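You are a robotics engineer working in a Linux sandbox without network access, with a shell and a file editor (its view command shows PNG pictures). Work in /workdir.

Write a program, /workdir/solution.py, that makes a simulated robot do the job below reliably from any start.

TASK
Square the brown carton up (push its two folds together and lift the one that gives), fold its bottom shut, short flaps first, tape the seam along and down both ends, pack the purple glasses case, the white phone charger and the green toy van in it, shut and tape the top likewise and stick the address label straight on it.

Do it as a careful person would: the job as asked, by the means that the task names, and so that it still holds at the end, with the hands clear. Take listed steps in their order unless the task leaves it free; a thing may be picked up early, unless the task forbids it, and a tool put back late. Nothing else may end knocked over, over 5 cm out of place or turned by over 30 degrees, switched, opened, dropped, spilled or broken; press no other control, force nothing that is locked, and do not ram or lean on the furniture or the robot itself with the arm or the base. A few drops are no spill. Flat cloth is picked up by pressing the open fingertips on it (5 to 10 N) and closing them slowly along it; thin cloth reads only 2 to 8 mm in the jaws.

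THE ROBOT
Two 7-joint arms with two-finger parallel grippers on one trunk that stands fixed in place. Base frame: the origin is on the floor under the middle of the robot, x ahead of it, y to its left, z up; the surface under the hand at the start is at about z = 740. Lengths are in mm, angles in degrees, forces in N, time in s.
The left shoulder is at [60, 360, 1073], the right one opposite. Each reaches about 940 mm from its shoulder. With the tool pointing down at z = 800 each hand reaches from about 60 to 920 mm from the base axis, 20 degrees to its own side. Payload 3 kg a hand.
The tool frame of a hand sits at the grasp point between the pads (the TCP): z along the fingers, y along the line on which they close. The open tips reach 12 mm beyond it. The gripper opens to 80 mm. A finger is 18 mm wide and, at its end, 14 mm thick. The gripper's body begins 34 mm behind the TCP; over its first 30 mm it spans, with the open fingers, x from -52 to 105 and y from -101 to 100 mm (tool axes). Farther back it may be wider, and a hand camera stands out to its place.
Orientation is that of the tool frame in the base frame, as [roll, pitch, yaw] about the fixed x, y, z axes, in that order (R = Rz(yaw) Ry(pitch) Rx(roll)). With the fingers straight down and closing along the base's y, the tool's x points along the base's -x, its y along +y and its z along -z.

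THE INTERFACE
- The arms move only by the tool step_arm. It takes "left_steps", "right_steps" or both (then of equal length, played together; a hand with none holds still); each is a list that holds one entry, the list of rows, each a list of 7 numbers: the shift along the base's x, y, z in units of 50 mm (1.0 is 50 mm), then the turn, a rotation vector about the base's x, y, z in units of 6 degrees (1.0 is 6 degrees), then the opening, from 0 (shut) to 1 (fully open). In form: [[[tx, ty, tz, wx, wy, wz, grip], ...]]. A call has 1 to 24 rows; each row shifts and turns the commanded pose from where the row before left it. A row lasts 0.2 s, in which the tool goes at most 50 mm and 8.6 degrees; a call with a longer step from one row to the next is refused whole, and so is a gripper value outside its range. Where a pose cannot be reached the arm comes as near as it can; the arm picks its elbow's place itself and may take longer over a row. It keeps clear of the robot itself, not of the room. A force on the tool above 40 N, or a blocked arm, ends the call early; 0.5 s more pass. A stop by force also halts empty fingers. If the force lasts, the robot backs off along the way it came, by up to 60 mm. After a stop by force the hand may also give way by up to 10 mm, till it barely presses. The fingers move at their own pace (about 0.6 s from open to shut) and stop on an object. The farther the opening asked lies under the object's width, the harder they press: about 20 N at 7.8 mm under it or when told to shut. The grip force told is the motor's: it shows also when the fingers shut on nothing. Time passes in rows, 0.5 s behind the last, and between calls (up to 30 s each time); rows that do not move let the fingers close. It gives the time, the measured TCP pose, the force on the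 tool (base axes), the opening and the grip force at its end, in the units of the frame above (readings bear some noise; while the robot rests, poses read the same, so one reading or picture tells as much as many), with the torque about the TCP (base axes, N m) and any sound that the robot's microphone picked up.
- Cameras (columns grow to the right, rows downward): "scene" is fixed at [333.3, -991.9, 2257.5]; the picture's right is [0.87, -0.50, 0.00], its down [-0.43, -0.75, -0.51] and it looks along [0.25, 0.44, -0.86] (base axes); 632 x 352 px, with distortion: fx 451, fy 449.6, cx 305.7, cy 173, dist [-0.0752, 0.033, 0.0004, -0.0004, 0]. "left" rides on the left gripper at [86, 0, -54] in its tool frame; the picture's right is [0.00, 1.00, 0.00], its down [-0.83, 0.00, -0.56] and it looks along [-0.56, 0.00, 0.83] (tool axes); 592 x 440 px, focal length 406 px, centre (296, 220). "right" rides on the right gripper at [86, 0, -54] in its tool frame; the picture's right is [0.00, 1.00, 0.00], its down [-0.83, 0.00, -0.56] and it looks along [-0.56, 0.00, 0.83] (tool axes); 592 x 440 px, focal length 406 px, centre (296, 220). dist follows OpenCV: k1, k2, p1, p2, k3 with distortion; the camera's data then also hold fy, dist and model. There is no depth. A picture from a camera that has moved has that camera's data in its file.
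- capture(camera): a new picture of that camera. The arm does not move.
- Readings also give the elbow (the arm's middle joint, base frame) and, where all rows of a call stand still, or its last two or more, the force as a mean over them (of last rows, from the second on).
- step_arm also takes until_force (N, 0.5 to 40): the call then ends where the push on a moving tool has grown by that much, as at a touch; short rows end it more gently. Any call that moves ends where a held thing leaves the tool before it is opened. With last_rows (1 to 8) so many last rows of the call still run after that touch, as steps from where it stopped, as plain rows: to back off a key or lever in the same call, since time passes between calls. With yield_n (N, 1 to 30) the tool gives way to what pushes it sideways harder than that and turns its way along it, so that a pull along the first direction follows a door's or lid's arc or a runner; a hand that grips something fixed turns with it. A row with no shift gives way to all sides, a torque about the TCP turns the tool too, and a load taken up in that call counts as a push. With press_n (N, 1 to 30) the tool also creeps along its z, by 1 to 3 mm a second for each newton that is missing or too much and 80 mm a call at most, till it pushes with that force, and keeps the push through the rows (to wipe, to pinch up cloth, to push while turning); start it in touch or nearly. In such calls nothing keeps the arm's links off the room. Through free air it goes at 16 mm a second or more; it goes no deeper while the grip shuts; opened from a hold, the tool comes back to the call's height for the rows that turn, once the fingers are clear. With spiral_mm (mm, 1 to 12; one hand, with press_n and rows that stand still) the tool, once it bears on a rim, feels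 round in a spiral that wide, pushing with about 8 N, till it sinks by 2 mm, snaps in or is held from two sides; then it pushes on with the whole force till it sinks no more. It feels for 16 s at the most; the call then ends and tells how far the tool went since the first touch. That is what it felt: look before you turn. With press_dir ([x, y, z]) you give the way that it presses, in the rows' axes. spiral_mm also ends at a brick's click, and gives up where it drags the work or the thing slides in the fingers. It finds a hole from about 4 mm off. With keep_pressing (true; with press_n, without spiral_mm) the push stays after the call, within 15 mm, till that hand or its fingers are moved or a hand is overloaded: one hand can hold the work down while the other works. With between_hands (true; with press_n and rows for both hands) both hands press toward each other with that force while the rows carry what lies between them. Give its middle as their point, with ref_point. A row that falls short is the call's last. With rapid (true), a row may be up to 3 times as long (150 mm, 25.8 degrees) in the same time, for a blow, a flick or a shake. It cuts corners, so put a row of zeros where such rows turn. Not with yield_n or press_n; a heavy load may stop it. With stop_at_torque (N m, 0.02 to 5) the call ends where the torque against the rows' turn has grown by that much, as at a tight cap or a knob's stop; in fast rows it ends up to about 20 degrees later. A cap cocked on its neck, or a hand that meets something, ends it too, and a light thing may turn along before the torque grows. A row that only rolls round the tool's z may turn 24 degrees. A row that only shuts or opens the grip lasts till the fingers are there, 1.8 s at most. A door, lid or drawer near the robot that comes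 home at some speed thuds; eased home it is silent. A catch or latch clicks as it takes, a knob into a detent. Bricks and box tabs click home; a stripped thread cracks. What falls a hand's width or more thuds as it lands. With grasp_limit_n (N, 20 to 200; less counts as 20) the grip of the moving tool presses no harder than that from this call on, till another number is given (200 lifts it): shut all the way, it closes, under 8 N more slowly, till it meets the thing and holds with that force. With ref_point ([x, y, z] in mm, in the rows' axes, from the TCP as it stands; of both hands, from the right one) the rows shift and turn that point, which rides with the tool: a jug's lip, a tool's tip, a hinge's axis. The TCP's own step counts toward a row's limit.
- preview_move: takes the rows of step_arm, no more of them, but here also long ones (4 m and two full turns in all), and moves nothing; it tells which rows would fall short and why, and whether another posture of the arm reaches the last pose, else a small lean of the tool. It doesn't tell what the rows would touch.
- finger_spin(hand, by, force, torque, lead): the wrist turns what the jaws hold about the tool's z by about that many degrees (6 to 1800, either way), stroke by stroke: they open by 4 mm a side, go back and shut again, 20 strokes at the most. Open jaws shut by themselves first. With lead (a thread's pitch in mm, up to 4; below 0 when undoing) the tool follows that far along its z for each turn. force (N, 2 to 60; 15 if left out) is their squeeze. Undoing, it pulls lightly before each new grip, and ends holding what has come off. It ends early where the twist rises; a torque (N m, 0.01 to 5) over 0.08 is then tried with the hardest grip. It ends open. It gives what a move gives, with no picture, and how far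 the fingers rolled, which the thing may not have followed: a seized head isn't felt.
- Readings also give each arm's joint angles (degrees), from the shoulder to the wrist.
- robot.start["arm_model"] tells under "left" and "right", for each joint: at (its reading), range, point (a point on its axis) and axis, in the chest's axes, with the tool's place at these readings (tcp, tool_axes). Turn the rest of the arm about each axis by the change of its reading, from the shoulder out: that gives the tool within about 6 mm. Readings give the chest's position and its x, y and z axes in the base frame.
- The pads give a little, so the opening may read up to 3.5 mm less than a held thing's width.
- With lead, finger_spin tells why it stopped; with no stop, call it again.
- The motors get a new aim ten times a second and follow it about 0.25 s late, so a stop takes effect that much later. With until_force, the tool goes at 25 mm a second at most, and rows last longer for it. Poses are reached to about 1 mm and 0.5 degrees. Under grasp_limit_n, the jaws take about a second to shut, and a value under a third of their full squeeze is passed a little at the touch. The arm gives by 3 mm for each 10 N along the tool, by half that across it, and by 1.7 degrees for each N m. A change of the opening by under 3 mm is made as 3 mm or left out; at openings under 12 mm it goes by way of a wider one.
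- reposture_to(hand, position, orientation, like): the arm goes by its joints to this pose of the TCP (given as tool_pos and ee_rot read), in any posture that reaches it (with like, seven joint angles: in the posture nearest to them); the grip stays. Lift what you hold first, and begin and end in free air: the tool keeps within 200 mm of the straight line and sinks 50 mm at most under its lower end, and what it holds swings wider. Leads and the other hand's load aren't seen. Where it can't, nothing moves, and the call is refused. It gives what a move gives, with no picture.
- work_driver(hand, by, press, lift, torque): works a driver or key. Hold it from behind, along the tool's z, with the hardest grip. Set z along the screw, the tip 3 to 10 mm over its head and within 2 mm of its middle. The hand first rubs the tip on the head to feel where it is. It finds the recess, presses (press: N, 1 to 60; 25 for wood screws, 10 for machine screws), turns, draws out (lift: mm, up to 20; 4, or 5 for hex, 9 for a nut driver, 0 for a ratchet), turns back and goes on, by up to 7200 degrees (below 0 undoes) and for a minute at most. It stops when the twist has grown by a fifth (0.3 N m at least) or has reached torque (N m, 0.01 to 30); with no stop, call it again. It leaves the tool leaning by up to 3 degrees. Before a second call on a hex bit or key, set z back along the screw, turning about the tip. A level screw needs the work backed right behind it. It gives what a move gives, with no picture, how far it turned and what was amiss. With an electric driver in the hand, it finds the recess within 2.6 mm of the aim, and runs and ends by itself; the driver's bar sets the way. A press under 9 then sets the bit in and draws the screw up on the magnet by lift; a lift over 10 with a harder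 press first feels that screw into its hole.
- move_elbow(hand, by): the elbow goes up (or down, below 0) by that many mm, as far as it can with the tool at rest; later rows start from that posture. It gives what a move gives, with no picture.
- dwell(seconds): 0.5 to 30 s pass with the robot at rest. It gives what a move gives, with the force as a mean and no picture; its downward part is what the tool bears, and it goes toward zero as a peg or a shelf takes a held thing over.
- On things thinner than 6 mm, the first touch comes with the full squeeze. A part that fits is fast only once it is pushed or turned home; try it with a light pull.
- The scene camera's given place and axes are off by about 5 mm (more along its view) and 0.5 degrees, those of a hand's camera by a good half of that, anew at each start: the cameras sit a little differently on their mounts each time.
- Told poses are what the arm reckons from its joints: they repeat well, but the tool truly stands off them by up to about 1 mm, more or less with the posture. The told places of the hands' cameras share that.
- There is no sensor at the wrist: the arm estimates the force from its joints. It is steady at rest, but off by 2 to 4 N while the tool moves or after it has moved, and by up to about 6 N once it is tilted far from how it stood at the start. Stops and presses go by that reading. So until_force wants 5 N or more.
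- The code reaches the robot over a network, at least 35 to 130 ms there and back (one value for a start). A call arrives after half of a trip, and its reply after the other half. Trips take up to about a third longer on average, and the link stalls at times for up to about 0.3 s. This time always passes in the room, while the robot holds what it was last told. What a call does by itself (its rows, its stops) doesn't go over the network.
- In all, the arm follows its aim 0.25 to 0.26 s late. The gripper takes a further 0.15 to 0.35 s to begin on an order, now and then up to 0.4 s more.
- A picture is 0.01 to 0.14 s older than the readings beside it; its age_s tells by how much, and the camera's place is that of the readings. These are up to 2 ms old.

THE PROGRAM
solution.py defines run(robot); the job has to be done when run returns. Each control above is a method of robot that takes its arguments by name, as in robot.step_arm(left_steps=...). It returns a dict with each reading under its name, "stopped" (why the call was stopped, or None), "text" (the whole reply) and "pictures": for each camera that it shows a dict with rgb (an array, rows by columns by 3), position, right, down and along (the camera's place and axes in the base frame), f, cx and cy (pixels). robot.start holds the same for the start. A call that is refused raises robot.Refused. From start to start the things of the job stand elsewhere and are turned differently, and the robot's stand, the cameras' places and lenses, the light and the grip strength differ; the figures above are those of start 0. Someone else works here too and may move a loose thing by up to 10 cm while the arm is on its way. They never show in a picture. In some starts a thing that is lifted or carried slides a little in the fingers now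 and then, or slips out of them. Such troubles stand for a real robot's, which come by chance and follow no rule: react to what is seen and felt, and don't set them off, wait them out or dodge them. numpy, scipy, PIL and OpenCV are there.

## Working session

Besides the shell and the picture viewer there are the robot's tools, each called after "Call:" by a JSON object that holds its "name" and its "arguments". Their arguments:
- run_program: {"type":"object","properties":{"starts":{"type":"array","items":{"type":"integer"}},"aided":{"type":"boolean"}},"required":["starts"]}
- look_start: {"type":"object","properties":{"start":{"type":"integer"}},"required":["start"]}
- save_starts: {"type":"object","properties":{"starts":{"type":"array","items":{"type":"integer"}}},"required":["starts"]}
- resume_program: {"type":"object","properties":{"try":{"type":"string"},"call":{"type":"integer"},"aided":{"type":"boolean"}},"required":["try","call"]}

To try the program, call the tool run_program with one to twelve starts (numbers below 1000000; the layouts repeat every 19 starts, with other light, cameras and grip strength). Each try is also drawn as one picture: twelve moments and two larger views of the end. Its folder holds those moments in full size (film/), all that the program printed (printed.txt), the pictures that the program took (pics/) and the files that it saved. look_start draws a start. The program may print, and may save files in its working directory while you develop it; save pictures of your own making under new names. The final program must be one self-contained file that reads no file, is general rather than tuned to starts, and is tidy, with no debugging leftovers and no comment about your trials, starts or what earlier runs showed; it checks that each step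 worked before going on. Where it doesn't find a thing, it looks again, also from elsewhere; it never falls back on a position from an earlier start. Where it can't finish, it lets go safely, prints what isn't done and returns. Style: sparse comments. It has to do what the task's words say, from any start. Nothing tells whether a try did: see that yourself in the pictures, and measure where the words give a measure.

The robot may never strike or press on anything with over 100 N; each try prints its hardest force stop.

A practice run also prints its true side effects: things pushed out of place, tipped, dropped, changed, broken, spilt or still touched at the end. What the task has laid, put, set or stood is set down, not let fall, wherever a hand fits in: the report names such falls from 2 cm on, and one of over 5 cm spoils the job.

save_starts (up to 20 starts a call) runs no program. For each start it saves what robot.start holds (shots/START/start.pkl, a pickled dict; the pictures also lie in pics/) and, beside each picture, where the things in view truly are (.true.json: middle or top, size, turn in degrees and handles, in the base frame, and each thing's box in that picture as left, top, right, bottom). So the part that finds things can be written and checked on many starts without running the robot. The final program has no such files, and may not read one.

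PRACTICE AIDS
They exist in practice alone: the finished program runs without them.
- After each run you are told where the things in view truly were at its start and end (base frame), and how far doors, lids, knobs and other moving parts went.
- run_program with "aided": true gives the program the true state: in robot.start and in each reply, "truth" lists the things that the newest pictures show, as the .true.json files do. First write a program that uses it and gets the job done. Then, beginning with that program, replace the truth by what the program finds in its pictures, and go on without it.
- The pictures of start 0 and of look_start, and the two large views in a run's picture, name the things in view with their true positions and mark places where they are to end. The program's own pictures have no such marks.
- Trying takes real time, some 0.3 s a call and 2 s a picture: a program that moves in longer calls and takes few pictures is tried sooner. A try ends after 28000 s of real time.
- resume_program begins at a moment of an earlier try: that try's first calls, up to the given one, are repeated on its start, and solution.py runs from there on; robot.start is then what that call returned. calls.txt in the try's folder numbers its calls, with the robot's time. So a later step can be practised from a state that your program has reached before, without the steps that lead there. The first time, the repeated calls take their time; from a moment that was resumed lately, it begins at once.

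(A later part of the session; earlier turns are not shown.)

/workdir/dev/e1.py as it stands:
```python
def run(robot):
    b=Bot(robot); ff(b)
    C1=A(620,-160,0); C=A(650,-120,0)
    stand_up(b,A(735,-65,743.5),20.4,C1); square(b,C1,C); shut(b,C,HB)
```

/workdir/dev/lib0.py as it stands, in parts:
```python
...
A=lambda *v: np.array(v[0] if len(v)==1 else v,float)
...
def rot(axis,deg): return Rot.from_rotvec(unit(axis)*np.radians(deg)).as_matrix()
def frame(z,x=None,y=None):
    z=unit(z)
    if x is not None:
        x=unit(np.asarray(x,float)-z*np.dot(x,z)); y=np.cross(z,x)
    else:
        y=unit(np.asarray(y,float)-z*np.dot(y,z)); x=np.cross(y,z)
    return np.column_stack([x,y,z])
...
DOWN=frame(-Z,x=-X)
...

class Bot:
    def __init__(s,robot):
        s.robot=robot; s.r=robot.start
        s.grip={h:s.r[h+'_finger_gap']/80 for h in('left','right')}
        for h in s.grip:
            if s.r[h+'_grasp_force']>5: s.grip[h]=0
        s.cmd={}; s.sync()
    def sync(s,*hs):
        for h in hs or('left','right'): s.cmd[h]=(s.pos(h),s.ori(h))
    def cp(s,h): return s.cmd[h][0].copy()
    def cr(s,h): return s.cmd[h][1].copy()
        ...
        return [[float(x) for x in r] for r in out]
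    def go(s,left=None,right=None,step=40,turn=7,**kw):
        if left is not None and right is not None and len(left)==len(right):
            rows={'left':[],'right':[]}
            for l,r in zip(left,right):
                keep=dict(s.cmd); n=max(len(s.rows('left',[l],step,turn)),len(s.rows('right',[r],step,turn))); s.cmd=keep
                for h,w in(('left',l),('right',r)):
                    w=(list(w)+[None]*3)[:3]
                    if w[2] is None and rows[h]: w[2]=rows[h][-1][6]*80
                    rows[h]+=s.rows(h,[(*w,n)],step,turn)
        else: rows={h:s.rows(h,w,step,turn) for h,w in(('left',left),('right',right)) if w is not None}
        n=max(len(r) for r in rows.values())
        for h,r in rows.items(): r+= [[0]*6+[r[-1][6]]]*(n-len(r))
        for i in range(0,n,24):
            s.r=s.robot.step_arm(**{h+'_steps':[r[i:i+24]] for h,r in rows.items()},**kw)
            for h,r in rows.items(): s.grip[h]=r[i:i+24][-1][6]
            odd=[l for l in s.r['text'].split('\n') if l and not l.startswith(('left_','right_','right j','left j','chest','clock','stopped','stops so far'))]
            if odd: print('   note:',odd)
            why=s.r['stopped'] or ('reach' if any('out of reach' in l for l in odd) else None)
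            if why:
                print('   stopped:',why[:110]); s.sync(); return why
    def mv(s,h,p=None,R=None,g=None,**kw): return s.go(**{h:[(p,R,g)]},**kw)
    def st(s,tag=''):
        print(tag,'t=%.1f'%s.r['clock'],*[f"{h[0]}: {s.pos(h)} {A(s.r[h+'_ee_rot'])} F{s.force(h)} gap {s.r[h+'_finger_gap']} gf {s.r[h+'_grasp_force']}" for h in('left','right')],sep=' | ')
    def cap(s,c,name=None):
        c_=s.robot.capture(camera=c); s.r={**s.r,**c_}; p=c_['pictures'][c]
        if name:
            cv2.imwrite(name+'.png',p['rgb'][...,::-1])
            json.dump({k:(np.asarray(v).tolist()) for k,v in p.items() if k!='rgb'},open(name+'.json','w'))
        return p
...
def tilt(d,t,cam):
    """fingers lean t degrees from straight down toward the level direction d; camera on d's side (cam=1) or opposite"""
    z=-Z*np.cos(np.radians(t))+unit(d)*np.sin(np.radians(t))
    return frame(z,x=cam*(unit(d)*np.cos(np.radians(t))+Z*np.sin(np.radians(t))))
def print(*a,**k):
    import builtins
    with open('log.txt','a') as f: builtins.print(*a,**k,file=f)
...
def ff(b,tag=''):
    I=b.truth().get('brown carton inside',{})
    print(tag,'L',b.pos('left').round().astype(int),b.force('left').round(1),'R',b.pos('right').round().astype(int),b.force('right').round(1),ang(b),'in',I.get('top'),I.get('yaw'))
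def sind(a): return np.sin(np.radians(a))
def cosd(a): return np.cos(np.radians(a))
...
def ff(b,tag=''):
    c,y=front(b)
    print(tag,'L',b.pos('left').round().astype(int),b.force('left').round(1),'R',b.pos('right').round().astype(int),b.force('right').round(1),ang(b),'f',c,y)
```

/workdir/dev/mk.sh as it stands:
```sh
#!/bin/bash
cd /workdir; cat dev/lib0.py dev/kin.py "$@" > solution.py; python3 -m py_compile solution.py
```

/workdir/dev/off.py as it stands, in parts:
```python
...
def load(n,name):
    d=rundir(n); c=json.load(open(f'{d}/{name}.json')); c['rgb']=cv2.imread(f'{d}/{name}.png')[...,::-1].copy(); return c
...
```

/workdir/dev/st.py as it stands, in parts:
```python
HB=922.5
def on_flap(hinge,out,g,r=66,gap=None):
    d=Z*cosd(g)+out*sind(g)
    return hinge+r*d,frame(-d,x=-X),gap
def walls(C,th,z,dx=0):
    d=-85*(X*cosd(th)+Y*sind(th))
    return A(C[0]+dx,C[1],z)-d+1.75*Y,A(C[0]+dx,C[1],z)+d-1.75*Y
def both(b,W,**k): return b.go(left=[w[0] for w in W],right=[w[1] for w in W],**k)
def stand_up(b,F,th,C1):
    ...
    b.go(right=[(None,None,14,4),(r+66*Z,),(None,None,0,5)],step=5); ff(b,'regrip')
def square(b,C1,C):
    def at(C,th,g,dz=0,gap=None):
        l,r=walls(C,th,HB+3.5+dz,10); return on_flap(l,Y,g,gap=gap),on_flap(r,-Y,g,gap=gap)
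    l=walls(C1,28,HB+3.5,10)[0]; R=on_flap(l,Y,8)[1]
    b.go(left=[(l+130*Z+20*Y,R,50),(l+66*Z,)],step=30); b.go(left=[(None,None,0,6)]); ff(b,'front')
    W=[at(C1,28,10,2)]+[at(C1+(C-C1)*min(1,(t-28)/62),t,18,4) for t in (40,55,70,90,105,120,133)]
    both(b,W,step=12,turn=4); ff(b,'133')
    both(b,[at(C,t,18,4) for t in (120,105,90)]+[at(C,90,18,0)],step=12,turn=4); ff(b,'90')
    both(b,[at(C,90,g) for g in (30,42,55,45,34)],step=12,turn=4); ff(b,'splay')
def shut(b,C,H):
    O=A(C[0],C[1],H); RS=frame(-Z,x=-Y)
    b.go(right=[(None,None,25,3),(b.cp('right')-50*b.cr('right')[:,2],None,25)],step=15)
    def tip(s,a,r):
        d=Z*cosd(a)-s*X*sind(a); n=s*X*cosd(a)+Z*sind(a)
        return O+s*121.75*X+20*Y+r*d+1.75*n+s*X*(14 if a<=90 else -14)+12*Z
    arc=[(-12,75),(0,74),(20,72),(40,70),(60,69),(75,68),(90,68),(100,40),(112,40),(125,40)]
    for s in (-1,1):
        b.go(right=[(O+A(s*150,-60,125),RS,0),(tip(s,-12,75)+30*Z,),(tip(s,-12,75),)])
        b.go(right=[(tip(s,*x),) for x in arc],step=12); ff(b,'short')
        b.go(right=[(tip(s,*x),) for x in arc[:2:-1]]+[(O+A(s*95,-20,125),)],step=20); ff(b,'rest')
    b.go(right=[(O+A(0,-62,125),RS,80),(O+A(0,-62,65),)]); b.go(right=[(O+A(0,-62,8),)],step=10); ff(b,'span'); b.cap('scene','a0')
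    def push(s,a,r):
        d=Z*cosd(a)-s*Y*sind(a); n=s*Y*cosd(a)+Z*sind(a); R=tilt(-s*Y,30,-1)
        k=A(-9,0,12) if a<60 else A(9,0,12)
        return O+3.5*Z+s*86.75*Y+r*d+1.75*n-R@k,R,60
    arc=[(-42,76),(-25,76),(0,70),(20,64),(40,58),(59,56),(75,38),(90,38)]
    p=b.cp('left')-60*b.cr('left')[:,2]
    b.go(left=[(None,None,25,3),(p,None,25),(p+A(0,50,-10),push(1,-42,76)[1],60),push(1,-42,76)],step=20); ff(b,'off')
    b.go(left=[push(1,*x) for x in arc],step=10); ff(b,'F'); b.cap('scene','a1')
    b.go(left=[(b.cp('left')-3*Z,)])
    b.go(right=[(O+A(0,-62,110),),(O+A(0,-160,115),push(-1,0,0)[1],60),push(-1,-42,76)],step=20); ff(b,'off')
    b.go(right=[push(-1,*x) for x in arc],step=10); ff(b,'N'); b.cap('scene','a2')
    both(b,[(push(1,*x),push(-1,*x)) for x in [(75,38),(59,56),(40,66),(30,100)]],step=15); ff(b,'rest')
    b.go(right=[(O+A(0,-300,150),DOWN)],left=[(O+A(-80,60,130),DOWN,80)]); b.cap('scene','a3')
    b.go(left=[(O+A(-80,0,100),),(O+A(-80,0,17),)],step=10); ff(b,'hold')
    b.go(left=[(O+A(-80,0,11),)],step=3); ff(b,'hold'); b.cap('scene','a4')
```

```bash
cd /workdir; ls runs; cat runs/024_start9/calls.txt | cut -c1-200; ls runs/024_start9 runs/024_start9/pics; cat dev/off.py; cat dev/kin.py; cat dev/vis0.py; cat dev/mont.py
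```

```text
002_start9
003_start9
004_start9
005_start9
006_start2
007_start2
008_start2
009_start2
010_start2
011_start2
012_start2
013_start2
014_start2
015_start9
016_start9
017_start9
018_start9
019_start9
020_start9
021_start9
022_start9
023_start9
024_start9
1 1.8 s step_arm
2 3.2 s step_arm
3 5.3 s step_arm
4 8.2 s step_arm
5 10.9 s step_arm
6 14.9 s step_arm
7 17.9 s step_arm
8 20.3 s step_arm
9 24.5 s step_arm
10 27.6 s step_arm
11 30.2 s step_arm
12 34.0 s step_arm
13 35.8 s step_arm
14 39.1 s step_arm
15 44.0 s step_arm
16 45.6 s step_arm
17 47.8 s step_arm
18 51.9 s step_arm
19 57.4 s step_arm
20 58.4 s step_arm
21 60.7 s step_arm
22 64.2 s step_arm
23 68.0 s step_arm
24 70.4 s step_arm
25 75.5 s step_arm
26 77.5 s step_arm
27 81.5 s step_arm
28 83.9 s step_arm
29 88.3 s step_arm
30 92.6 s step_arm
31 93.7 s step_arm
32 97.8 s step_arm
33 99.2 s step_arm
34 100.7 s step_arm
35 102.3 s step_arm
36 103.2 s step_arm
37 103.3 s capture
38 109.1 s step_arm
39 113.6 s step_arm
40 113.7 s capture
41 114.5 s step_arm
42 115.4 s step_arm
43 116.7 s step_arm
44 116.8 s capture
45 117.8 s step_arm
46 119.1 s step_arm
47 119.2 s capture
48 122.1 s step_arm
49 127.5 s step_arm
50 128.3 s step_arm
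51 128.4 s capture
runs/024_start9:
a0.json
a0.png
a1.json
a1.png
a2.json
a2.png
a3.json
a3.png
a4.json
a4.png
calls.txt
film
film.png
log.txt
pics
printed.txt
solution.py

runs/024_start9/pics:
055_scene.json
055_scene.png
059_scene.json
059_scene.png
063_scene.json
063_scene.png
066_scene.json
066_scene.png
071_scene.json
071_scene.png
import pickle,sys
exec(open('/workdir/dev/lib0.py').read()); exec(open('/workdir/dev/kin.py').read())
S=pickle.load(open('/workdir/shots/9/start.pkl','rb'))
ARM={h:Arm(S,h) for h in('left','right')}
def best(h,p,R,n=12,seed=0):
    a=ARM[h]; rng=np.random.default_rng(seed); out=[]
    for i in range(n):
        q0=a.at if i==0 else np.clip(a.at+rng.normal(0,1,7)*A(40,30,40,30,70,50,80),a.lo,a.hi)
        q,e=a.ik(A(p),R,q0,center=20)
        if e<2: out.append((a.margin(q),q))
    return sorted(out,key=lambda x:-x[0])
exec(open('/workdir/dev/vis0.py').read())
import glob
def rundir(n): return sorted(glob.glob('/workdir/runs/*'))[-1] if n=='last' else glob.glob(f'/workdir/runs/{n:03d}_*')[0]
def load(n,name):
    d=rundir(n); c=json.load(open(f'{d}/{name}.json')); c['rgb']=cv2.imread(f'{d}/{name}.png')[...,::-1].copy(); return c
def show(im): cv2.imwrite('/workdir/pics/m.png',np.ascontiguousarray(im[...,::-1]))
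def grid(im,x0,y0,res,step=10):
    im=im.copy()
    for x in range(int(np.ceil(x0/step))*step,int(x0+im.shape[1]*res),step):
        u=int((x-x0)/res); cv2.line(im,(u,0),(u,8),(255,255,0),1)
        if x%(2*step)==0: cv2.putText(im,str(x),(u-10,20),0,.35,(255,255,0),1)
        for y in range(int(np.ceil(y0/step))*step,int(y0+im.shape[0]*res),step): cv2.circle(im,(u,int((y-y0)/res)),1,(255,255,0),-1)
    for y in range(int(np.ceil(y0/step))*step,int(y0+im.shape[0]*res),step):
        if y%(2*step)==0: cv2.putText(im,str(y),(0,int((y-y0)/res)+4),0,.35,(255,255,0),1)
    return im
import builtins; print=builtins.print
def track(h,poses,q0=None,verbose=True,center=6):
    a=ARM[h]; q=a.at if q0 is None else A(q0); p,R=a.fk(q); out=[]
    for P,Q in poses:
        rv=Rot.from_matrix(Q@R.T).as_rotvec(); n=int(max(np.linalg.norm(P-p)/40,np.degrees(np.linalg.norm(rv))/8))+1
        for i in range(1,n+1):
            q,e=a.ik(p+(P-p)*i/n,Rot.from_rotvec(rv*i/n).as_matrix()@R,q,it=12,center=center)
        q,e=a.ik(A(P),Q,q,it=20)
        p,R=A(P),Q; out.append((q,e))
        if verbose: print(h[0],A(P),np.round(q).astype(int),'err %.0f margin %.0f'%(e,a.margin(q)))
    return out
class Arm:
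    """Kinematics from robot.start['arm_model']."""
    def __init__(s,start,h):
        m=start['arm_model'][h]
        C=A(start['chest axes']).T; c=A(start['chest position'])
        s.at=A(m['at']); s.lo,s.hi=A(m['range']).T
        s.pt=A(m['point'])@C.T+c; s.ax=np.array([unit(a) for a in A(m['axis'])@C.T])
        s.tcp=C@A(m['tcp'])+c; s.R0=Rot.from_matrix(C@A(m['tool_axes']).T).as_matrix()
    def fk(s,q,full=False):
        R=np.eye(3); t=np.zeros(3); P=[]; W=[]
        Rs=Rot.from_rotvec(s.ax*np.radians(q-s.at)[:,None]).as_matrix()
        for p,a,Ri in zip(s.pt,s.ax,Rs):
            P.append(R@p+t); W.append(R@a)
            t=t+R@(p-Ri@p); R=R@Ri
        p=R@s.tcp+t; R=R@s.R0
        return (p,R,np.array(P),np.array(W)) if full else (p,R)
    def ik(s,p,R,q0,it=60,center=0.0):
        q=A(q0).copy()
        for i in range(it):
            pp,RR,P,W=s.fk(q,True)
            e=np.r_[(p-pp)/300,Rot.from_matrix(R@RR.T).as_rotvec()]
            err=np.linalg.norm(e)
            if err<1e-3 and (center==0 or i>it//2): break
            J=np.vstack([np.cross(W,pp-P).T/300,W.T])
            free=np.ones(7)
            for _ in range(3):
                Jf=J*free; Ji=Jf.T@np.linalg.inv(Jf@Jf.T+1e-3*np.eye(6))
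                dq=np.degrees(Ji@(e*min(1,.4/max(err,1e-9))))
                if center and i<it*.7:
                    u=(q-(s.lo+s.hi)/2)/((s.hi-s.lo)/2)
                    dq+=(np.eye(7)-Ji@Jf)@(-center*u**5*free)
                bad=((q+dq<s.lo)|(q+dq>s.hi))&(free>0)
                if not bad.any(): break
                free[bad]=0
            q=np.clip(q+dq,s.lo,s.hi)
        return q,err*300
    def margin(s,q): return np.minimum(q-s.lo,s.hi-q).min()
def project(c,P):
    D=np.asarray(P,float)-A(c['position']); x=D@A(c['right']); y=D@A(c['down']); z=D@A(c['along'])
    z=np.where(z<1,1e-3,z); x,y=x/z,y/z
    if 'dist' in c:
        k1,k2,p1,p2,k3=c['dist']; r2=x*x+y*y; k=1+k1*r2+k2*r2**2+k3*r2**3
        x,y=x*k+2*p1*x*y+p2*(r2+2*x*x),y*k+p1*(r2+2*y*y)+2*p2*x*y
    return np.stack([c['cx']+c['f']*x,c['cy']+c.get('fy',c['f'])*y],-1)
def ortho(c,o,ex,ey,w,h,res=1.):
    u,v=np.meshgrid(np.arange(w)*res,np.arange(h)*res)
    uv=project(c,A(o)+u[...,None]*A(ex)+v[...,None]*A(ey)).astype(np.float32)
    return cv2.remap(c['rgb'],uv[...,0]-.5,uv[...,1]-.5,cv2.INTER_CUBIC)
def ray(c,u,v):
    return unit(A(c['along'])+A(c['right'])*(u-c['cx'])/c['f']+A(c['down'])*(v-c['cy'])/c.get('fy',c['f']))
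def hit(c,u,v,z):
    d=ray(c,u,v); o=A(c['position']); return o+d*(z-o[2])/d[2]
def tri(obs):
    M=np.zeros((3,3)); b=np.zeros(3)
    for c,u,v in obs:
        d=ray(c,u,v); Pm=np.eye(3)-np.outer(d,d); M+=Pm; b+=Pm@A(c['position'])
    return np.linalg.solve(M,b)
import sys,glob,os
from PIL import Image,ImageDraw
os.path.exists("/workdir/pics/m.png") and os.remove("/workdir/pics/m.png")
# usage: mont.py cols scale run name...
cols=int(sys.argv[1]); sc=float(sys.argv[2])
run=sys.argv[3]
d=sorted(glob.glob('/workdir/runs/*'))[-1] if run=='last' else glob.glob(f'/workdir/runs/{int(run):03d}_*')[0]
fs=[]
for n in sys.argv[4:]: fs+=sorted(glob.glob(f'{d}/{n}.png'))
ims=[Image.open(f).convert('RGB') for f in fs]
w=int(max(i.width for i in ims)*sc); h=int(max(i.height for i in ims)*sc)
M=Image.new('RGB',(w*cols,h*((len(ims)+cols-1)//cols)))
for j,(f,im) in enumerate(zip(fs,ims)):
    im=im.resize((int(im.width*sc),int(im.height*sc)),Image.LANCZOS); ImageDraw.Draw(im).text((3,3),os.path.basename(f)[:-4],fill=(255,255,0))
    M.paste(im,(w*(j%cols),h*(j//cols)))
M.save('/workdir/pics/m.png'); print(d,len(ims),M.size)
```

```bash
cd /workdir; cat runs/024_start9/log.txt | cut -c1-260; cat runs/024_start9/printed.txt | tail -20; ls runs/024_start9/film; ls start0 start0/pics
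```

```text
 L [ 559  197 1049] [-1.3  1.  -0.4] R [ 580 -296  948] [0.5 0.  2.2]  W=20.4 f [ 736. -185.  742.] -90.0
pinch L [ 559  197 1049] [-0.4 -0.4  0.7] R [ 634 -335  856] [-0.4 -1.   1.7] bbf=-15 ftf=2 ltf=-2 W=2.0 f [ 732. -177.  789.] -91.0
up L [ 559  197 1049] [ 0.1 -0.9 -0.3] R [ 700 -304 1022] [ 1.  -0.4  1.3] bbf=-3 W=29.1 f [ 617. -169.  898.] -90.0
turned L [ 559  197 1049] [ 0.   1.2 -1.3] R [ 556 -203 1020] [1.2 0.2 0.1] bbf=-3 W=28.9 f [ 692. -120.  898.] -180.0
   stopped: stopped in row 8 (right hand): the force on the tool changed by as much as was asked; the commanded pose now l
down L [ 559  197 1049] [-0.9  0.6 -0.4] R [ 556 -204  992] [0.  0.7 2.4]  W=26.8 f [ 697. -123.  876.] 180.0
regrip L [ 559  197 1049] [-0.9  0.4 -0.3] R [ 555 -202  991] [1.1 0.9 1.3]  W=26.5 f [ 698. -123.  876.] 180.0
front L [ 706 -117  992] [-0.2  0.   1.6] R [ 555 -202  992] [-0.9  0.3  2.3] fbf=-6 W=25.8 f [ 698. -125.  877.] -180.0
133 L [603 -35 993] [ 3.5 -2.7 -1.3] R [ 717 -204  991] [-1.7  2.2  0.9] bbf=-16 fbf=-17 W=130.4 f [595. -54. 880.] -179.0
90 L [660 -14 990] [-0.3 -4.4  0. ] R [ 661 -227  989] [1.  4.5 1.7] bbf=-17 fbf=-17 W=89.5 f [652. -34. 877.] 180.0
splay L [661   3 981] [-1.7 -1.9 -1.5] R [ 660 -243  981] [1.1 1.  4.2] bbf=-34 fbf=-34 W=88.8 f [653. -34. 876.] 180.0
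   stopped: stopped in row 18 (right hand): the force on the tool passed its limit at 54 N (the readings are from after th
short L [664   7 982] [ 2.4 -1.1  0.7] R [583 -97 951] [-0.2 -1.4  4.9] bbf=-24 fbf=-33 ftf=2 rbf=75 W=98.5 f [657. -30. 876.] -179.0
   stopped: stopped in row 3 (right hand): the force on the tool passed its limit at 61 N (the readings are from after the
rest L [665   8 982] [-2.2  0.8  3.5] R [584 -97 948] [-1.  -0.6  5. ] bbf=-24 fbf=-33 ftf=2 rbf=79 W=94.9 f [658. -28. 876.] -179.0
   note: ['right hand out of reach, approached as far as the arm can: row 3 (row 3: joint 4 at its end (1 is at the shoulder); short by 9.0 mm and 0.0 degrees)']
   stopped: reach
short L [665   8 982] [-0.5 -2.1  0.8] R [ 797 -101 1007] [ 0.1 -1.1  0.6] bbf=-24 fbf=-33 rbf=44 W=76.9 f [658. -29. 876.] -179.0
   note: ['right hand out of reach, approached as far as the arm can: row 1 (row 1: joint 4 at its end (1 is at the shoulder); short by 18.0 mm and 0.0 degrees)']
   stopped: reach
rest L [665   8 982] [-0.7 -2.1  0.5] R [ 796 -100 1005] [0.6 0.6 0.7] bbf=-24 fbf=-33 rbf=44 W=76.9 f [658. -29. 876.] -179.0
   note: ['right hand out of reach, approached as far as the arm can: row 1 (row 1: joint 4 at its end (1 is at the shoulder); short by 34.0 mm and 0.0 degrees)']
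   stopped: reach
   note: ['right hand out of reach, approached as far as the arm can: row 1 (row 1: joint 4 at its end (1 is at the shoulder); short by 9.0 mm and 0.0 degrees)']
   stopped: reach
span L [664   8 982] [-1.5 -1.6 -0.3] R [ 795 -101 1005] [ 1.8 -0.9  0.9] bbf=-24 fbf=-33 lbf=3 rbf=41 W=58.8 f [657. -29. 876.] -179.0
off L [650  32 986] [-0.6 -0.5 -1.2] R [ 795 -100 1005] [0.8 0.3 2.3] bbf=-24 fbf=-24 rbf=41 W=59.2 f [656. -25. 876.] -177.0
F L [657 -68 965] [ 0.7  9.9 34.4] R [ 795 -101 1005] [ 2.3 -2.8  1.4] bbf=-25 fbf=-9 ftf=-22 lbf=10 rbf=26 W=27.6 f [ 677. -117.  872.] -148.0
   note: ['right hand out of reach, approached as far as the arm can: row 1 (row 1: joint 4 at its end (1 is at the shoulder); short by 18.0 mm and 0.0 degrees)']
   stopped: reach
off L [657 -68 963] [-0.8 10.5 37.2] R [ 794 -101 1006] [ 2.8 -1.   0.6] bbf=-25 fbf=-9 ftf=-22 lbf=11 rbf=26 W=27.7 f [ 677. -117.  872.] -148.0
   note: ['right hand out of reach, approached as far as the arm can: row 1 (row 1: joint 4 at its end (1 is at the shoulder); short by 9.0 mm and 1.0 degrees)']
   stopped: reach
N L [653 -70 949] [-7.2  9.7 16.1] R [ 795 -104 1005] [ 4.9 -3.8  0.4] bbf=-24 btf=4 fbf=-36 ftf=-23 lbf=20 ltf=5 rbf=17 rtf=-3 W=12.0 f [ 707. -158.  873.] -141.0
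   note: ['right hand out of reach, approached as far as the arm can: row 1 (row 1: joint 4 at its end (1 is at the shoulder); short by 14.0 mm and 2.0 degrees)']
   stopped: reach
rest L [652 -70 950] [-7.2  9.2 16.6] R [ 795 -104 1005] [ 5.1 -3.5  1.3] bbf=-24 btf=4 fbf=-37 ftf=-23 lbf=20 ltf=5 rbf=16 W=11.5 f [ 708. -159.  873.] -141.0
   note: ['right hand out of reach, approached as far as the arm can: row 1 (row 1: joint 4 at its end (1 is at the shoulder); short by 23.0 mm and 6.0 degrees)']
   stopped: reach
   note: ['left hand out of reach, approached as far as the arm can: row 11 (row 11: the arm would meet the other arm; short by 10.0 mm and 0.0 degrees)']
   stopped: reach
hold L [ 584 -112 1005] [-1.8 -2.2 -1.9] R [ 794 -104 1006] [1.6 0.6 2.9] bbf=-24 fbf=-20 ftf=-10 lbf=7 rbf=30 W=39.3 f [ 673. -144.  876.] -132.0
hold L [ 570 -119  937] [-5.1  1.2  5.7] R [ 794 -104 1006] [3.7 0.  2.2] bbf=-24 fbf=-50 ftf=-21 lbf=14 rbf=26 rtf=-2 W=28.7 f [ 707. -168.  872.] -122.0
00_25s.png
01_36s.png
02_52s.png
03_57s.png
04_70s.png
05_82s.png
06_94s.png
07_103s.png
08_114s.png
09_117s.png
10_128s.png
11_129s.png
start0:
pics

start0/pics:
000_left.json
000_left.png
000_right.json
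000_right.png
000_scene.json
000_scene.png
```

View /workdir/runs/024_start9/film.png

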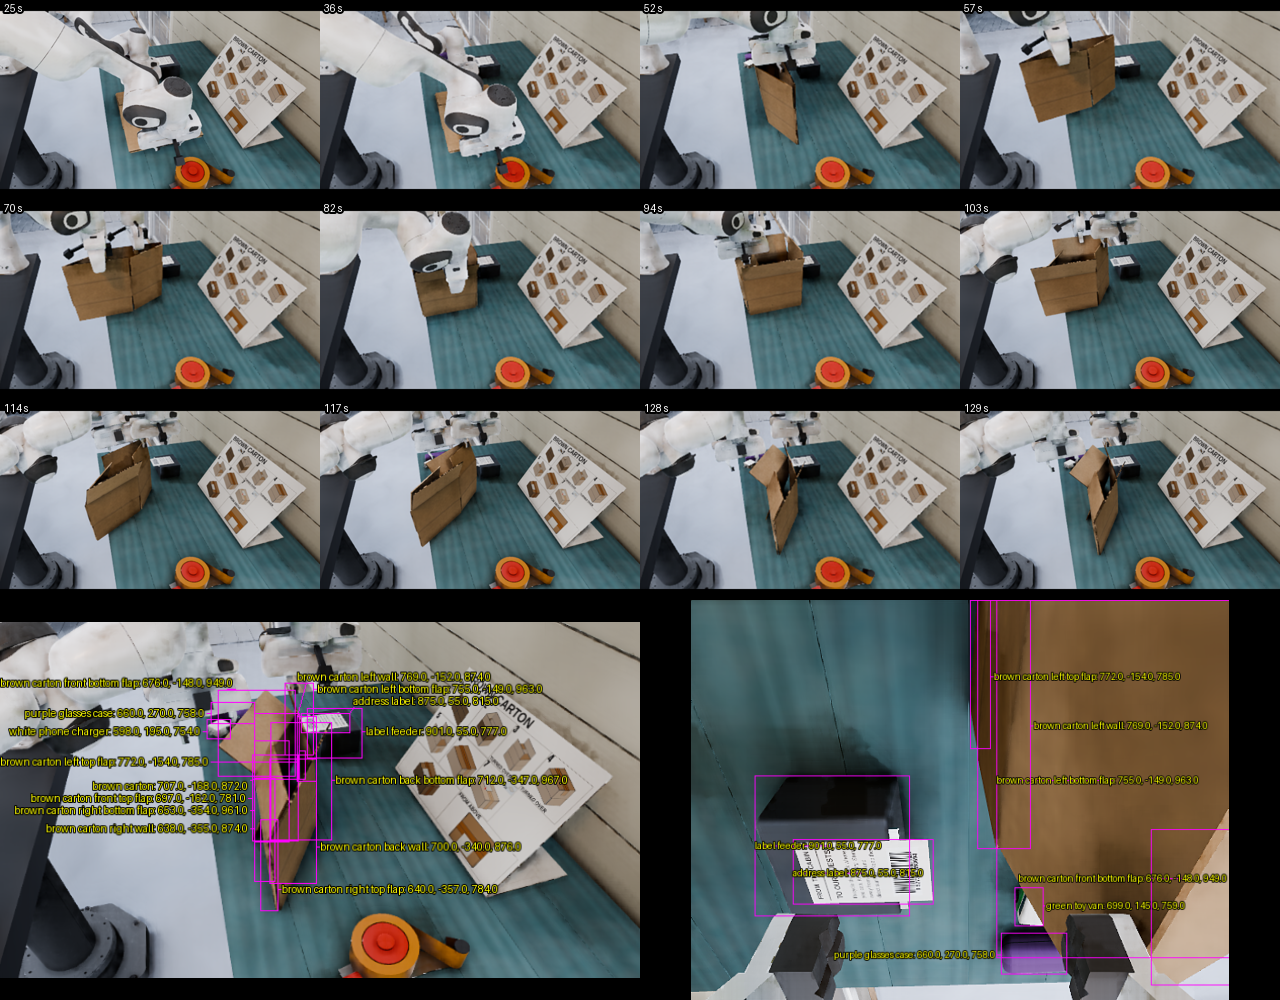

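View /workdir/start0/pics/000_scene.png

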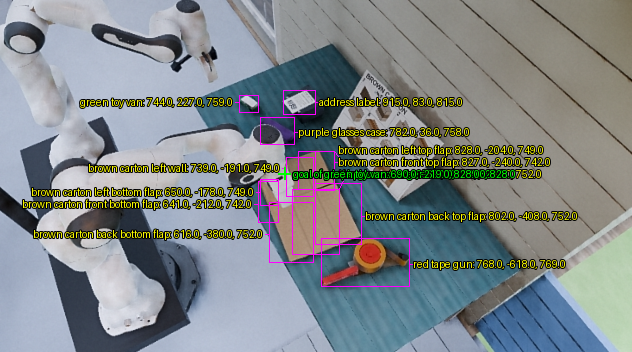

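```bash
cd /workdir; python3 - <<'E'
import re
s=open('dev/lib0.py').read()
s=s.replace("""                print('   stopped:',why[:110]); s.sync(); return why""","""                s.sync()
                if ok or ('until_force' in kw and 'as was asked' in why): return why
                print('   stopped:',why[:130]); ff(s,'HALT'); raise Halt(why)""")
s=s.replace("def go(s,left=None,right=None,step=40,turn=7,**kw):","def go(s,left=None,right=None,step=40,turn=7,ok=False,**kw):")
s=s.replace("class Bot:","class Halt(Exception): pass\nclass Bot:")
open('dev/lib0.py','w').write(s)
s=open('dev/st.py').read()
i=s.index('def square'); s=s[:i]
s+='''def square(b,C1,C):
    def at(C,th,g,dz=0,gr=None):
        l,r=walls(C,th,HB+3.5+dz,10); return on_flap(l,Y,g),on_flap(r,-Y,g if gr is None else gr)
    l=walls(C1,28,HB+3.5,10)[0]; R=on_flap(l,Y,8)[1]
    b.go(left=[(l+130*Z+20*Y,R,50),(l+66*Z,)],step=30); b.go(left=[(None,None,0,6)]); ff(b,'front')
    W=[at(C1,28,10,2)]+[at(C1+(C-C1)*min(1,(t-28)/62),t,18,4) for t in (40,55,70,90,105,120,133)]
    both(b,W,step=12,turn=4); ff(b,'133')
    both(b,[at(C,t,18,4) for t in (120,105,90)]+[at(C,90,18,0)],step=12,turn=4); ff(b,'90')
    both(b,[at(C,90,18,0,g) for g in (30,42,55,40,24)]+[at(C,90,4,0,24)],step=12,turn=4); ff(b,'splay')
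def shorts(b,C,H):
    O=A(C[0],C[1],H); RS=frame(-Z,x=-Y)
    def hold(x):
        p,R,_=on_flap(O+A(x,86.75,3.5),Y,4)
        b.go(left=[(None,None,16,4),(p,R,16),(None,None,0,5)],step=30)
    def tip(s,a,r):
        d=Z*cosd(a)-s*X*sind(a); n=s*X*cosd(a)+Z*sind(a)
        R=rot(Y,-max(0,s)*np.clip(15-a/4,0,15))@RS
        return O+s*121.75*X+18*Y+r*d+1.75*n+R@RS.T@(s*X*(14 if a<=90 else -14)+12*Z),R
    arc=[(-12,75),(0,74),(20,72),(40,70),(60,69),(75,68),(90,68),(100,40),(112,40),(125,40)]
    hold(80)
    b.go(right=[(None,None,25,3),(b.cp('right')-50*b.cr('right')[:,2],None,25)],step=15); ff(b,'free')
    for s in (-1,1):
        p,R=tip(s,-12,75)
        if s>0:
            b.go(right=[(O+A(0,-130,125),)]); hold(-80)
        b.go(right=[(O+A(s*130,-80,125),R,0),(p+30*Z,),(p,)])
        b.go(right=[tip(s,*x) for x in arc[:6]],step=12); ff(b,'75')
        b.go(right=[tip(s,*x) for x in arc[6:]],step=8); ff(b,'short')
        b.go(right=[tip(s,*x) for x in arc[:3:-1]]+[(O+A(s*90,-15,60),),(O+A(s*90,-70,125),)],step=20); ff(b,'rest')
def longs(b,C,H):
    O=A(C[0],C[1],H); RS=frame(-Z,x=-Y)
    b.go(left=[on_flap(O+A(-80,86.75,3.5),Y,g) for g in (15,30)])
    b.go(right=[(O+A(0,-62,125),RS,80),(O+A(0,-62,65),)]); b.go(right=[(O+A(0,-62,13),)],step=10); ff(b,'span'); b.cap('scene','a0')
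    def push(s,a,r):
        d=Z*cosd(a)-s*Y*sind(a); n=s*Y*cosd(a)+Z*sind(a); R=tilt(-s*Y,30,-1)
        k=A(-9,0,12) if a<60 else A(9,0,12)
        return O+3.5*Z+s*86.75*Y+r*d+1.75*n-R@k,R,60
    arc=[(-42,76),(-25,76),(0,70),(20,64),(40,58),(59,56),(75,38),(90,38)]
    p=b.cp('left')-60*b.cr('left')[:,2]
    b.go(left=[(None,None,25,3),(p,None,25),(p+A(80,50,-10),push(1,-42,76)[1],60),push(1,-42,76)],step=20); ff(b,'off')
    b.go(left=[push(1,*x) for x in arc],step=10); ff(b,'F'); b.cap('scene','a1')
    b.go(left=[(b.cp('left')-3*Z,)])
    b.go(right=[(O+A(0,-62,110),),(O+A(0,-160,115),push(-1,0,0)[1],60),push(-1,-42,76)],step=20); ff(b,'off')
    b.go(right=[push(-1,*x) for x in arc],step=10); ff(b,'N'); b.cap('scene','a2')
    both(b,[(push(1,*x),push(-1,*x)) for x in [(75,38),(59,56),(40,66),(30,100)]],step=15); ff(b,'rest')
    b.go(right=[(O+A(0,-300,150),DOWN)],left=[(O+A(-80,60,130),DOWN,80)]); b.cap('scene','a3')
    b.go(left=[(O+A(-80,0,100),),(O+A(-80,0,17),)],step=10); ff(b,'hold')
    b.go(left=[(O+A(-80,0,11),)],step=3); ff(b,'hold'); b.cap('scene','a4')
'''
open('dev/st.py','w').write(s)
open('dev/e1.py','w').write('''def run(robot):
    b=Bot(robot); ff(b)
    C1=A(620,-160,0); C=A(640,-110,0)
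    try: stand_up(b,A(735,-65,743.5),20.4,C1); square(b,C1,C); shorts(b,C,HB); longs(b,C,HB)
    except Halt: pass
''')
E
dev/mk.sh dev/st.py dev/e1.py; python3 - <<'E'
import json
t=json.load(open('/workdir/shots/9/pics/000_scene.true.json'))
t=t['things'] if isinstance(t,dict) else t
for x in t: print({k:v for k,v in x.items() if k!='box'})
E
```

```text
{'name': 'brown carton', 'centre': [735.0, -185.0, 742.0], 'size': [240.0, 101.0, 4.0], 'yaw': -90.0, 'tilt': 0, 'foot_top_z': [740.0, 743.0]}
{'name': 'purple glasses case', 'centre': [675.0, 5.0, 758.0], 'size': [150.0, 54.0, 36.0], 'yaw': 2.0, 'tilt': 0, 'foot_top_z': [740.0, 776.0]}
{'name': 'brown carton inside', 'top': [690.0, -185.0, 828.0], 'size': [228.0, 158.0], 'yaw': -90.0}
{'name': 'white phone charger', 'centre': [598.0, 195.0, 754.0], 'size': [46.0, 68.0, 28.0], 'yaw': 123.0, 'tilt': 0, 'foot_top_z': [740.0, 768.0]}
{'name': 'green toy van', 'centre': [699.0, 145.0, 759.0], 'size': [84.0, 39.0, 38.0], 'yaw': -99.0, 'tilt': 0, 'foot_top_z': [740.0, 778.0]}
{'name': 'address label', 'centre': [875.0, 55.0, 815.0], 'size': [76.0, 114.0, 0.0], 'yaw': -90.0, 'tilt': 0, 'foot_top_z': [814.0, 816.0]}
{'name': 'brown carton back bottom flap', 'centre': [641.0, -355.0, 752.0], 'handles': [[606.0, -394.0, 752.0]], 'moves': 'turns', 'axis': [0.0, -1.0, 0.0], 'pivot': [684.0, -355.0, 752.0], 'now': 0.0, 'shut_open': [90.0, 0.0]}
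{'name': 'brown carton right bottom flap', 'centre': [645.0, -390.0, 745.0], 'handles': [[610.0, -363.0, 744.0]], 'moves': 'turns', 'axis': [0.0, 1.0, -0.03], 'pivot': [688.0, -390.0, 745.0], 'now': -0.0, 'shut_open': [90.0, 0.0]}
{'name': 'brown carton back wall', 'centre': [735.0, -355.0, 752.0], 'moves': 'turns', 'axis': [-1.0, 0.0, 0.0], 'pivot': [735.0, -475.0, 750.0], 'now': 178.0, 'shut_open': [90.0, 0.0]}
{'name': 'brown carton right wall', 'centre': [735.0, -391.0, 745.0], 'moves': 'turns', 'axis': [-1.0, 0.0, 0.0], 'pivot': [735.0, -305.0, 743.0], 'now': 2.0, 'shut_open': [90.0, 0.0]}
{'name': 'brown carton front bottom flap', 'centre': [641.0, -185.0, 742.0], 'handles': [[606.0, -146.0, 742.0]], 'moves': 'turns', 'axis': [0.0, 1.0, 0.0], 'pivot': [684.0, -185.0, 742.0], 'now': 0.0, 'shut_open': [90.0, 0.0]}
{'name': 'brown carton left bottom flap', 'centre': [645.0, -150.0, 749.0], 'handles': [[610.0, -177.0, 750.0]], 'moves': 'turns', 'axis': [0.0, -1.0, 0.03], 'pivot': [688.0, -150.0, 749.0], 'now': 0.0, 'shut_open': [90.0, 0.0]}
{'name': 'brown carton back top flap', 'centre': [829.0, -355.0, 752.0], 'handles': [[863.0, -355.0, 752.0]], 'moves': 'turns', 'axis': [0.0, 1.0, 0.0], 'pivot': [786.0, -355.0, 752.0], 'now': 0.0, 'shut_open': [90.0, 0.0]}
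{'name': 'brown carton right top flap', 'centre': [825.0, -390.0, 745.0], 'handles': [[860.0, -390.0, 745.0]], 'moves': 'turns', 'axis': [0.0, -1.0, 0.03], 'pivot': [782.0, -390.0, 745.0], 'now': -0.0, 'shut_open': [90.0, 0.0]}
{'name': 'red tape gun', 'centre': [749.0, -596.0, 769.0], 'size': [307.0, 125.0, 58.0], 'yaw': 10.0, 'tilt': 0, 'foot_top_z': [740.0, 798.0], 'handles': [[660.0, -630.0, 769.0]]}
{'name': 'brown carton left wall', 'centre': [735.0, -150.0, 749.0], 'moves': 'turns', 'axis': [-1.0, 0.0, 0.0], 'pivot': [735.0, -235.0, 750.0], 'now': 2.0, 'shut_open': [90.0, 0.0]}
```

Call:
{"name": "resume_program", "arguments": {"try": "016_start9", "call": 14, "aided": true}}

```text
start 9: the program ran to its end; ended at 96 s after 17 calls; force stops 0; side effects: post carton right bottom is still touched; post carton front bottom is still touched; picture: runs/025_start9/film.png
truly, at the start (base frame, mm): brown carton middle [735.0, -185.0, 742.0], turned -90.0 degrees; purple glasses case middle [675.0, 5.0, 758.0], turned 2.0 degrees; brown carton inside top [690.0, -185.0, 828.0], turned -90.0 degrees; white phone charger middle [598.0, 195.0, 754.0], turned 123.0 degrees; green toy van middle [699.0, 145.0, 759.0], turned -99.0 degrees; address label middle [875.0, 55.0, 815.0], turned -90.0 degrees; brown carton back bottom flap middle [641.0, -355.0, 752.0], turned to 0.0 degrees (shut 90.0, open 0.0); brown carton right bottom flap middle [645.0, -390.0, 745.0], turned to -0.0 degrees (shut 90.0, open 0.0); brown carton back wall middle [735.0, -355.0, 752.0], turned to 178.0 degrees (shut 90.0, open 0.0); brown carton right wall middle [735.0, -391.0, 745.0], turned to 2.0 degrees (shut 90.0, open 0.0); brown carton front bottom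 flap middle [641.0, -185.0, 742.0], turned to 0.0 degrees (shut 90.0, open 0.0); brown carton left bottom flap middle [645.0, -150.0, 749.0], turned to 0.0 degrees (shut 90.0, open 0.0); brown carton back top flap middle [829.0, -355.0, 752.0], turned to 0.0 degrees (shut 90.0, open 0.0); brown carton right top flap middle [825.0, -390.0, 745.0], turned to -0.0 degrees (shut 90.0, open 0.0); red tape gun middle [749.0, -596.0, 769.0], turned 10.0 degrees; brown carton left wall middle [735.0, -150.0, 749.0], turned to 2.0 degrees (shut 90.0, open 0.0)
truly, at the end (base frame, mm): brown carton middle [670.0, -24.0, 876.0], turned -180.0 degrees; address label middle [875.0, 55.0, 815.0], turned -90.0 degrees; brown carton right bottom flap middle [551.0, -111.0, 965.0], turned to 12.2 degrees (shut 90.0, open 0.0); brown carton front bottom flap middle [670.0, -21.0, 970.0], turned to -4.1 degrees (shut 90.0, open 0.0); brown carton left bottom flap middle [786.0, -110.0, 966.0], turned to -0.0 degrees (shut 90.0, open 0.0); brown carton right wall middle [542.0, -111.0, 876.0], turned to 85.8 degrees (shut 90.0, open 0.0); brown carton left wall middle [786.0, -110.0, 876.0], turned to 85.8 degrees (shut 90.0, open 0.0); brown carton back bottom flap middle [658.0, -215.0, 967.0], turned to -23.7 degrees (shut 90.0, open 0.0); brown carton back wall middle [658.0, -197.0, 876.0], turned to 94.2 degrees (shut 90.0, open 0.0); brown carton right top flap middle [543.0, -111.0, 787.0], turned to 1.2 degrees (shut 90.0, open 0.0); brown carton front top flap middle [670.0, -24.0, 783.0], turned to 0.5 degrees (shut 90.0, open 0.0); brown carton left top flap middle [787.0, -111.0, 787.0], turned to -1.3 degrees (shut 90.0, open 0.0); brown carton back top flap middle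 [658.0, -197.0, 783.0], turned to 0.8 degrees (shut 90.0, open 0.0); label feeder middle [901.0, 55.0, 777.0], turned -90.0 degrees
truly, parts that move: brown carton back bottom flap turns from 90 (shut) to 0 (open) degrees: 0 at the start, -24 to 0 on the way, -23.7 at the end; brown carton right bottom flap turns from 90 (shut) to 0 (open) degrees: -0 at the start, -0.3 to 12.2 on the way, 12.2 at the end; brown carton back wall turns from 90 (shut) to 0 (open) degrees: 178 at the start, 49.3 to 178 on the way, 94.2 at the end; brown carton right wall turns from 90 (shut) to 0 (open) degrees: 2 at the start, 2 to 130.7 on the way, 85.8 at the end; brown carton front bottom flap turns from 90 (shut) to 0 (open) degrees: 0 at the start, -17.2 to 0.2 on the way, -4.1 at the end; brown carton left bottom flap turns from 90 (shut) to 0 (open) degrees: 0 at the start, 0 to 0 on the way, -0 at the end; brown carton back top flap turns from 90 (shut) to 0 (open) degrees: 0 at the start, -0.9 to 0.8 on the way, 0.8 at the end; brown carton right top flap turns from 90 (shut) to 0 (open) degrees: -0 at the start, -0 to 1.2 on the way, 1.2 at the end
```

```bash
cd /workdir; dev/lg | cut -c1-220
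```

```text
 L [ 559  197 1049] [-1.3  1.  -0.4] R [ 580 -296  948] [0.5 0.  2.2]  W=20.4 f [ 736. -185.  742.] -90.0
pinch L [ 559  197 1049] [-0.4 -0.4  0.7] R [ 634 -335  856] [-0.4 -1.   1.7] bbf=-15 ftf=2 ltf=-2 W=2.0 f [ 732. -177.  789.] -91.0
up L [ 559  197 1049] [ 0.1 -0.9 -0.3] R [ 700 -304 1022] [ 1.  -0.4  1.3] bbf=-3 W=29.1 f [ 617. -169.  898.] -90.0
turned L [ 559  197 1049] [ 0.   1.2 -1.3] R [ 556 -203 1020] [1.2 0.2 0.1] bbf=-3 W=28.9 f [ 692. -120.  898.] -180.0
down L [ 559  197 1049] [-0.9  0.6 -0.4] R [ 556 -204  992] [0.  0.7 2.4]  W=26.8 f [ 697. -123.  876.] 180.0
regrip L [ 559  197 1049] [-0.9  0.4 -0.3] R [ 555 -202  991] [1.1 0.9 1.3]  W=26.5 f [ 698. -123.  876.] 180.0
front L [ 706 -117  992] [-0.2  0.   1.6] R [ 555 -202  992] [-0.9  0.3  2.3] fbf=-6 W=25.8 f [ 698. -125.  877.] -180.0
133 L [593 -26 993] [ 3.3 -2.2 -1.5] R [ 707 -194  992] [-1.3  1.5  0.6] bbf=-16 fbf=-16 W=130.7 f [584. -45. 880.] -180.0
90 L [650  -4 990] [-1.  -3.9  0.2] R [ 651 -216  989] [0.9 3.6 2.3] bbf=-17 fbf=-17 W=89.5 f [642. -24. 877.] 180.0
splay L [651 -19 992] [-2.1 -1.2  1.3] R [ 650 -224  986] [1.6 0.6 0. ] bbf=-24 fbf=-5 W=88.7 f [643. -24. 876.] -180.0
free L [721 -19 992] [ 0.6 -0.3  1.6] R [ 650 -244 1031] [ 1.8 -0.2  0.3] bbf=-24 fbf=-4 W=78.2 f [670. -24. 876.] -180.0
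   note: ['right hand out of reach, approached as far as the arm can: row 9 (row 9: the arm would meet the other arm; short by 8.0 mm and 0.0 degrees)']
   stopped: reach
HALT L [721 -19 992] [ 1.4  1.  -0.3] R [541 -91 994] [-1.6 -1.2  6.1] bbf=-24 fbf=-4 rbf=12 W=85.8 f [670. -24. 876.] -180.0
```

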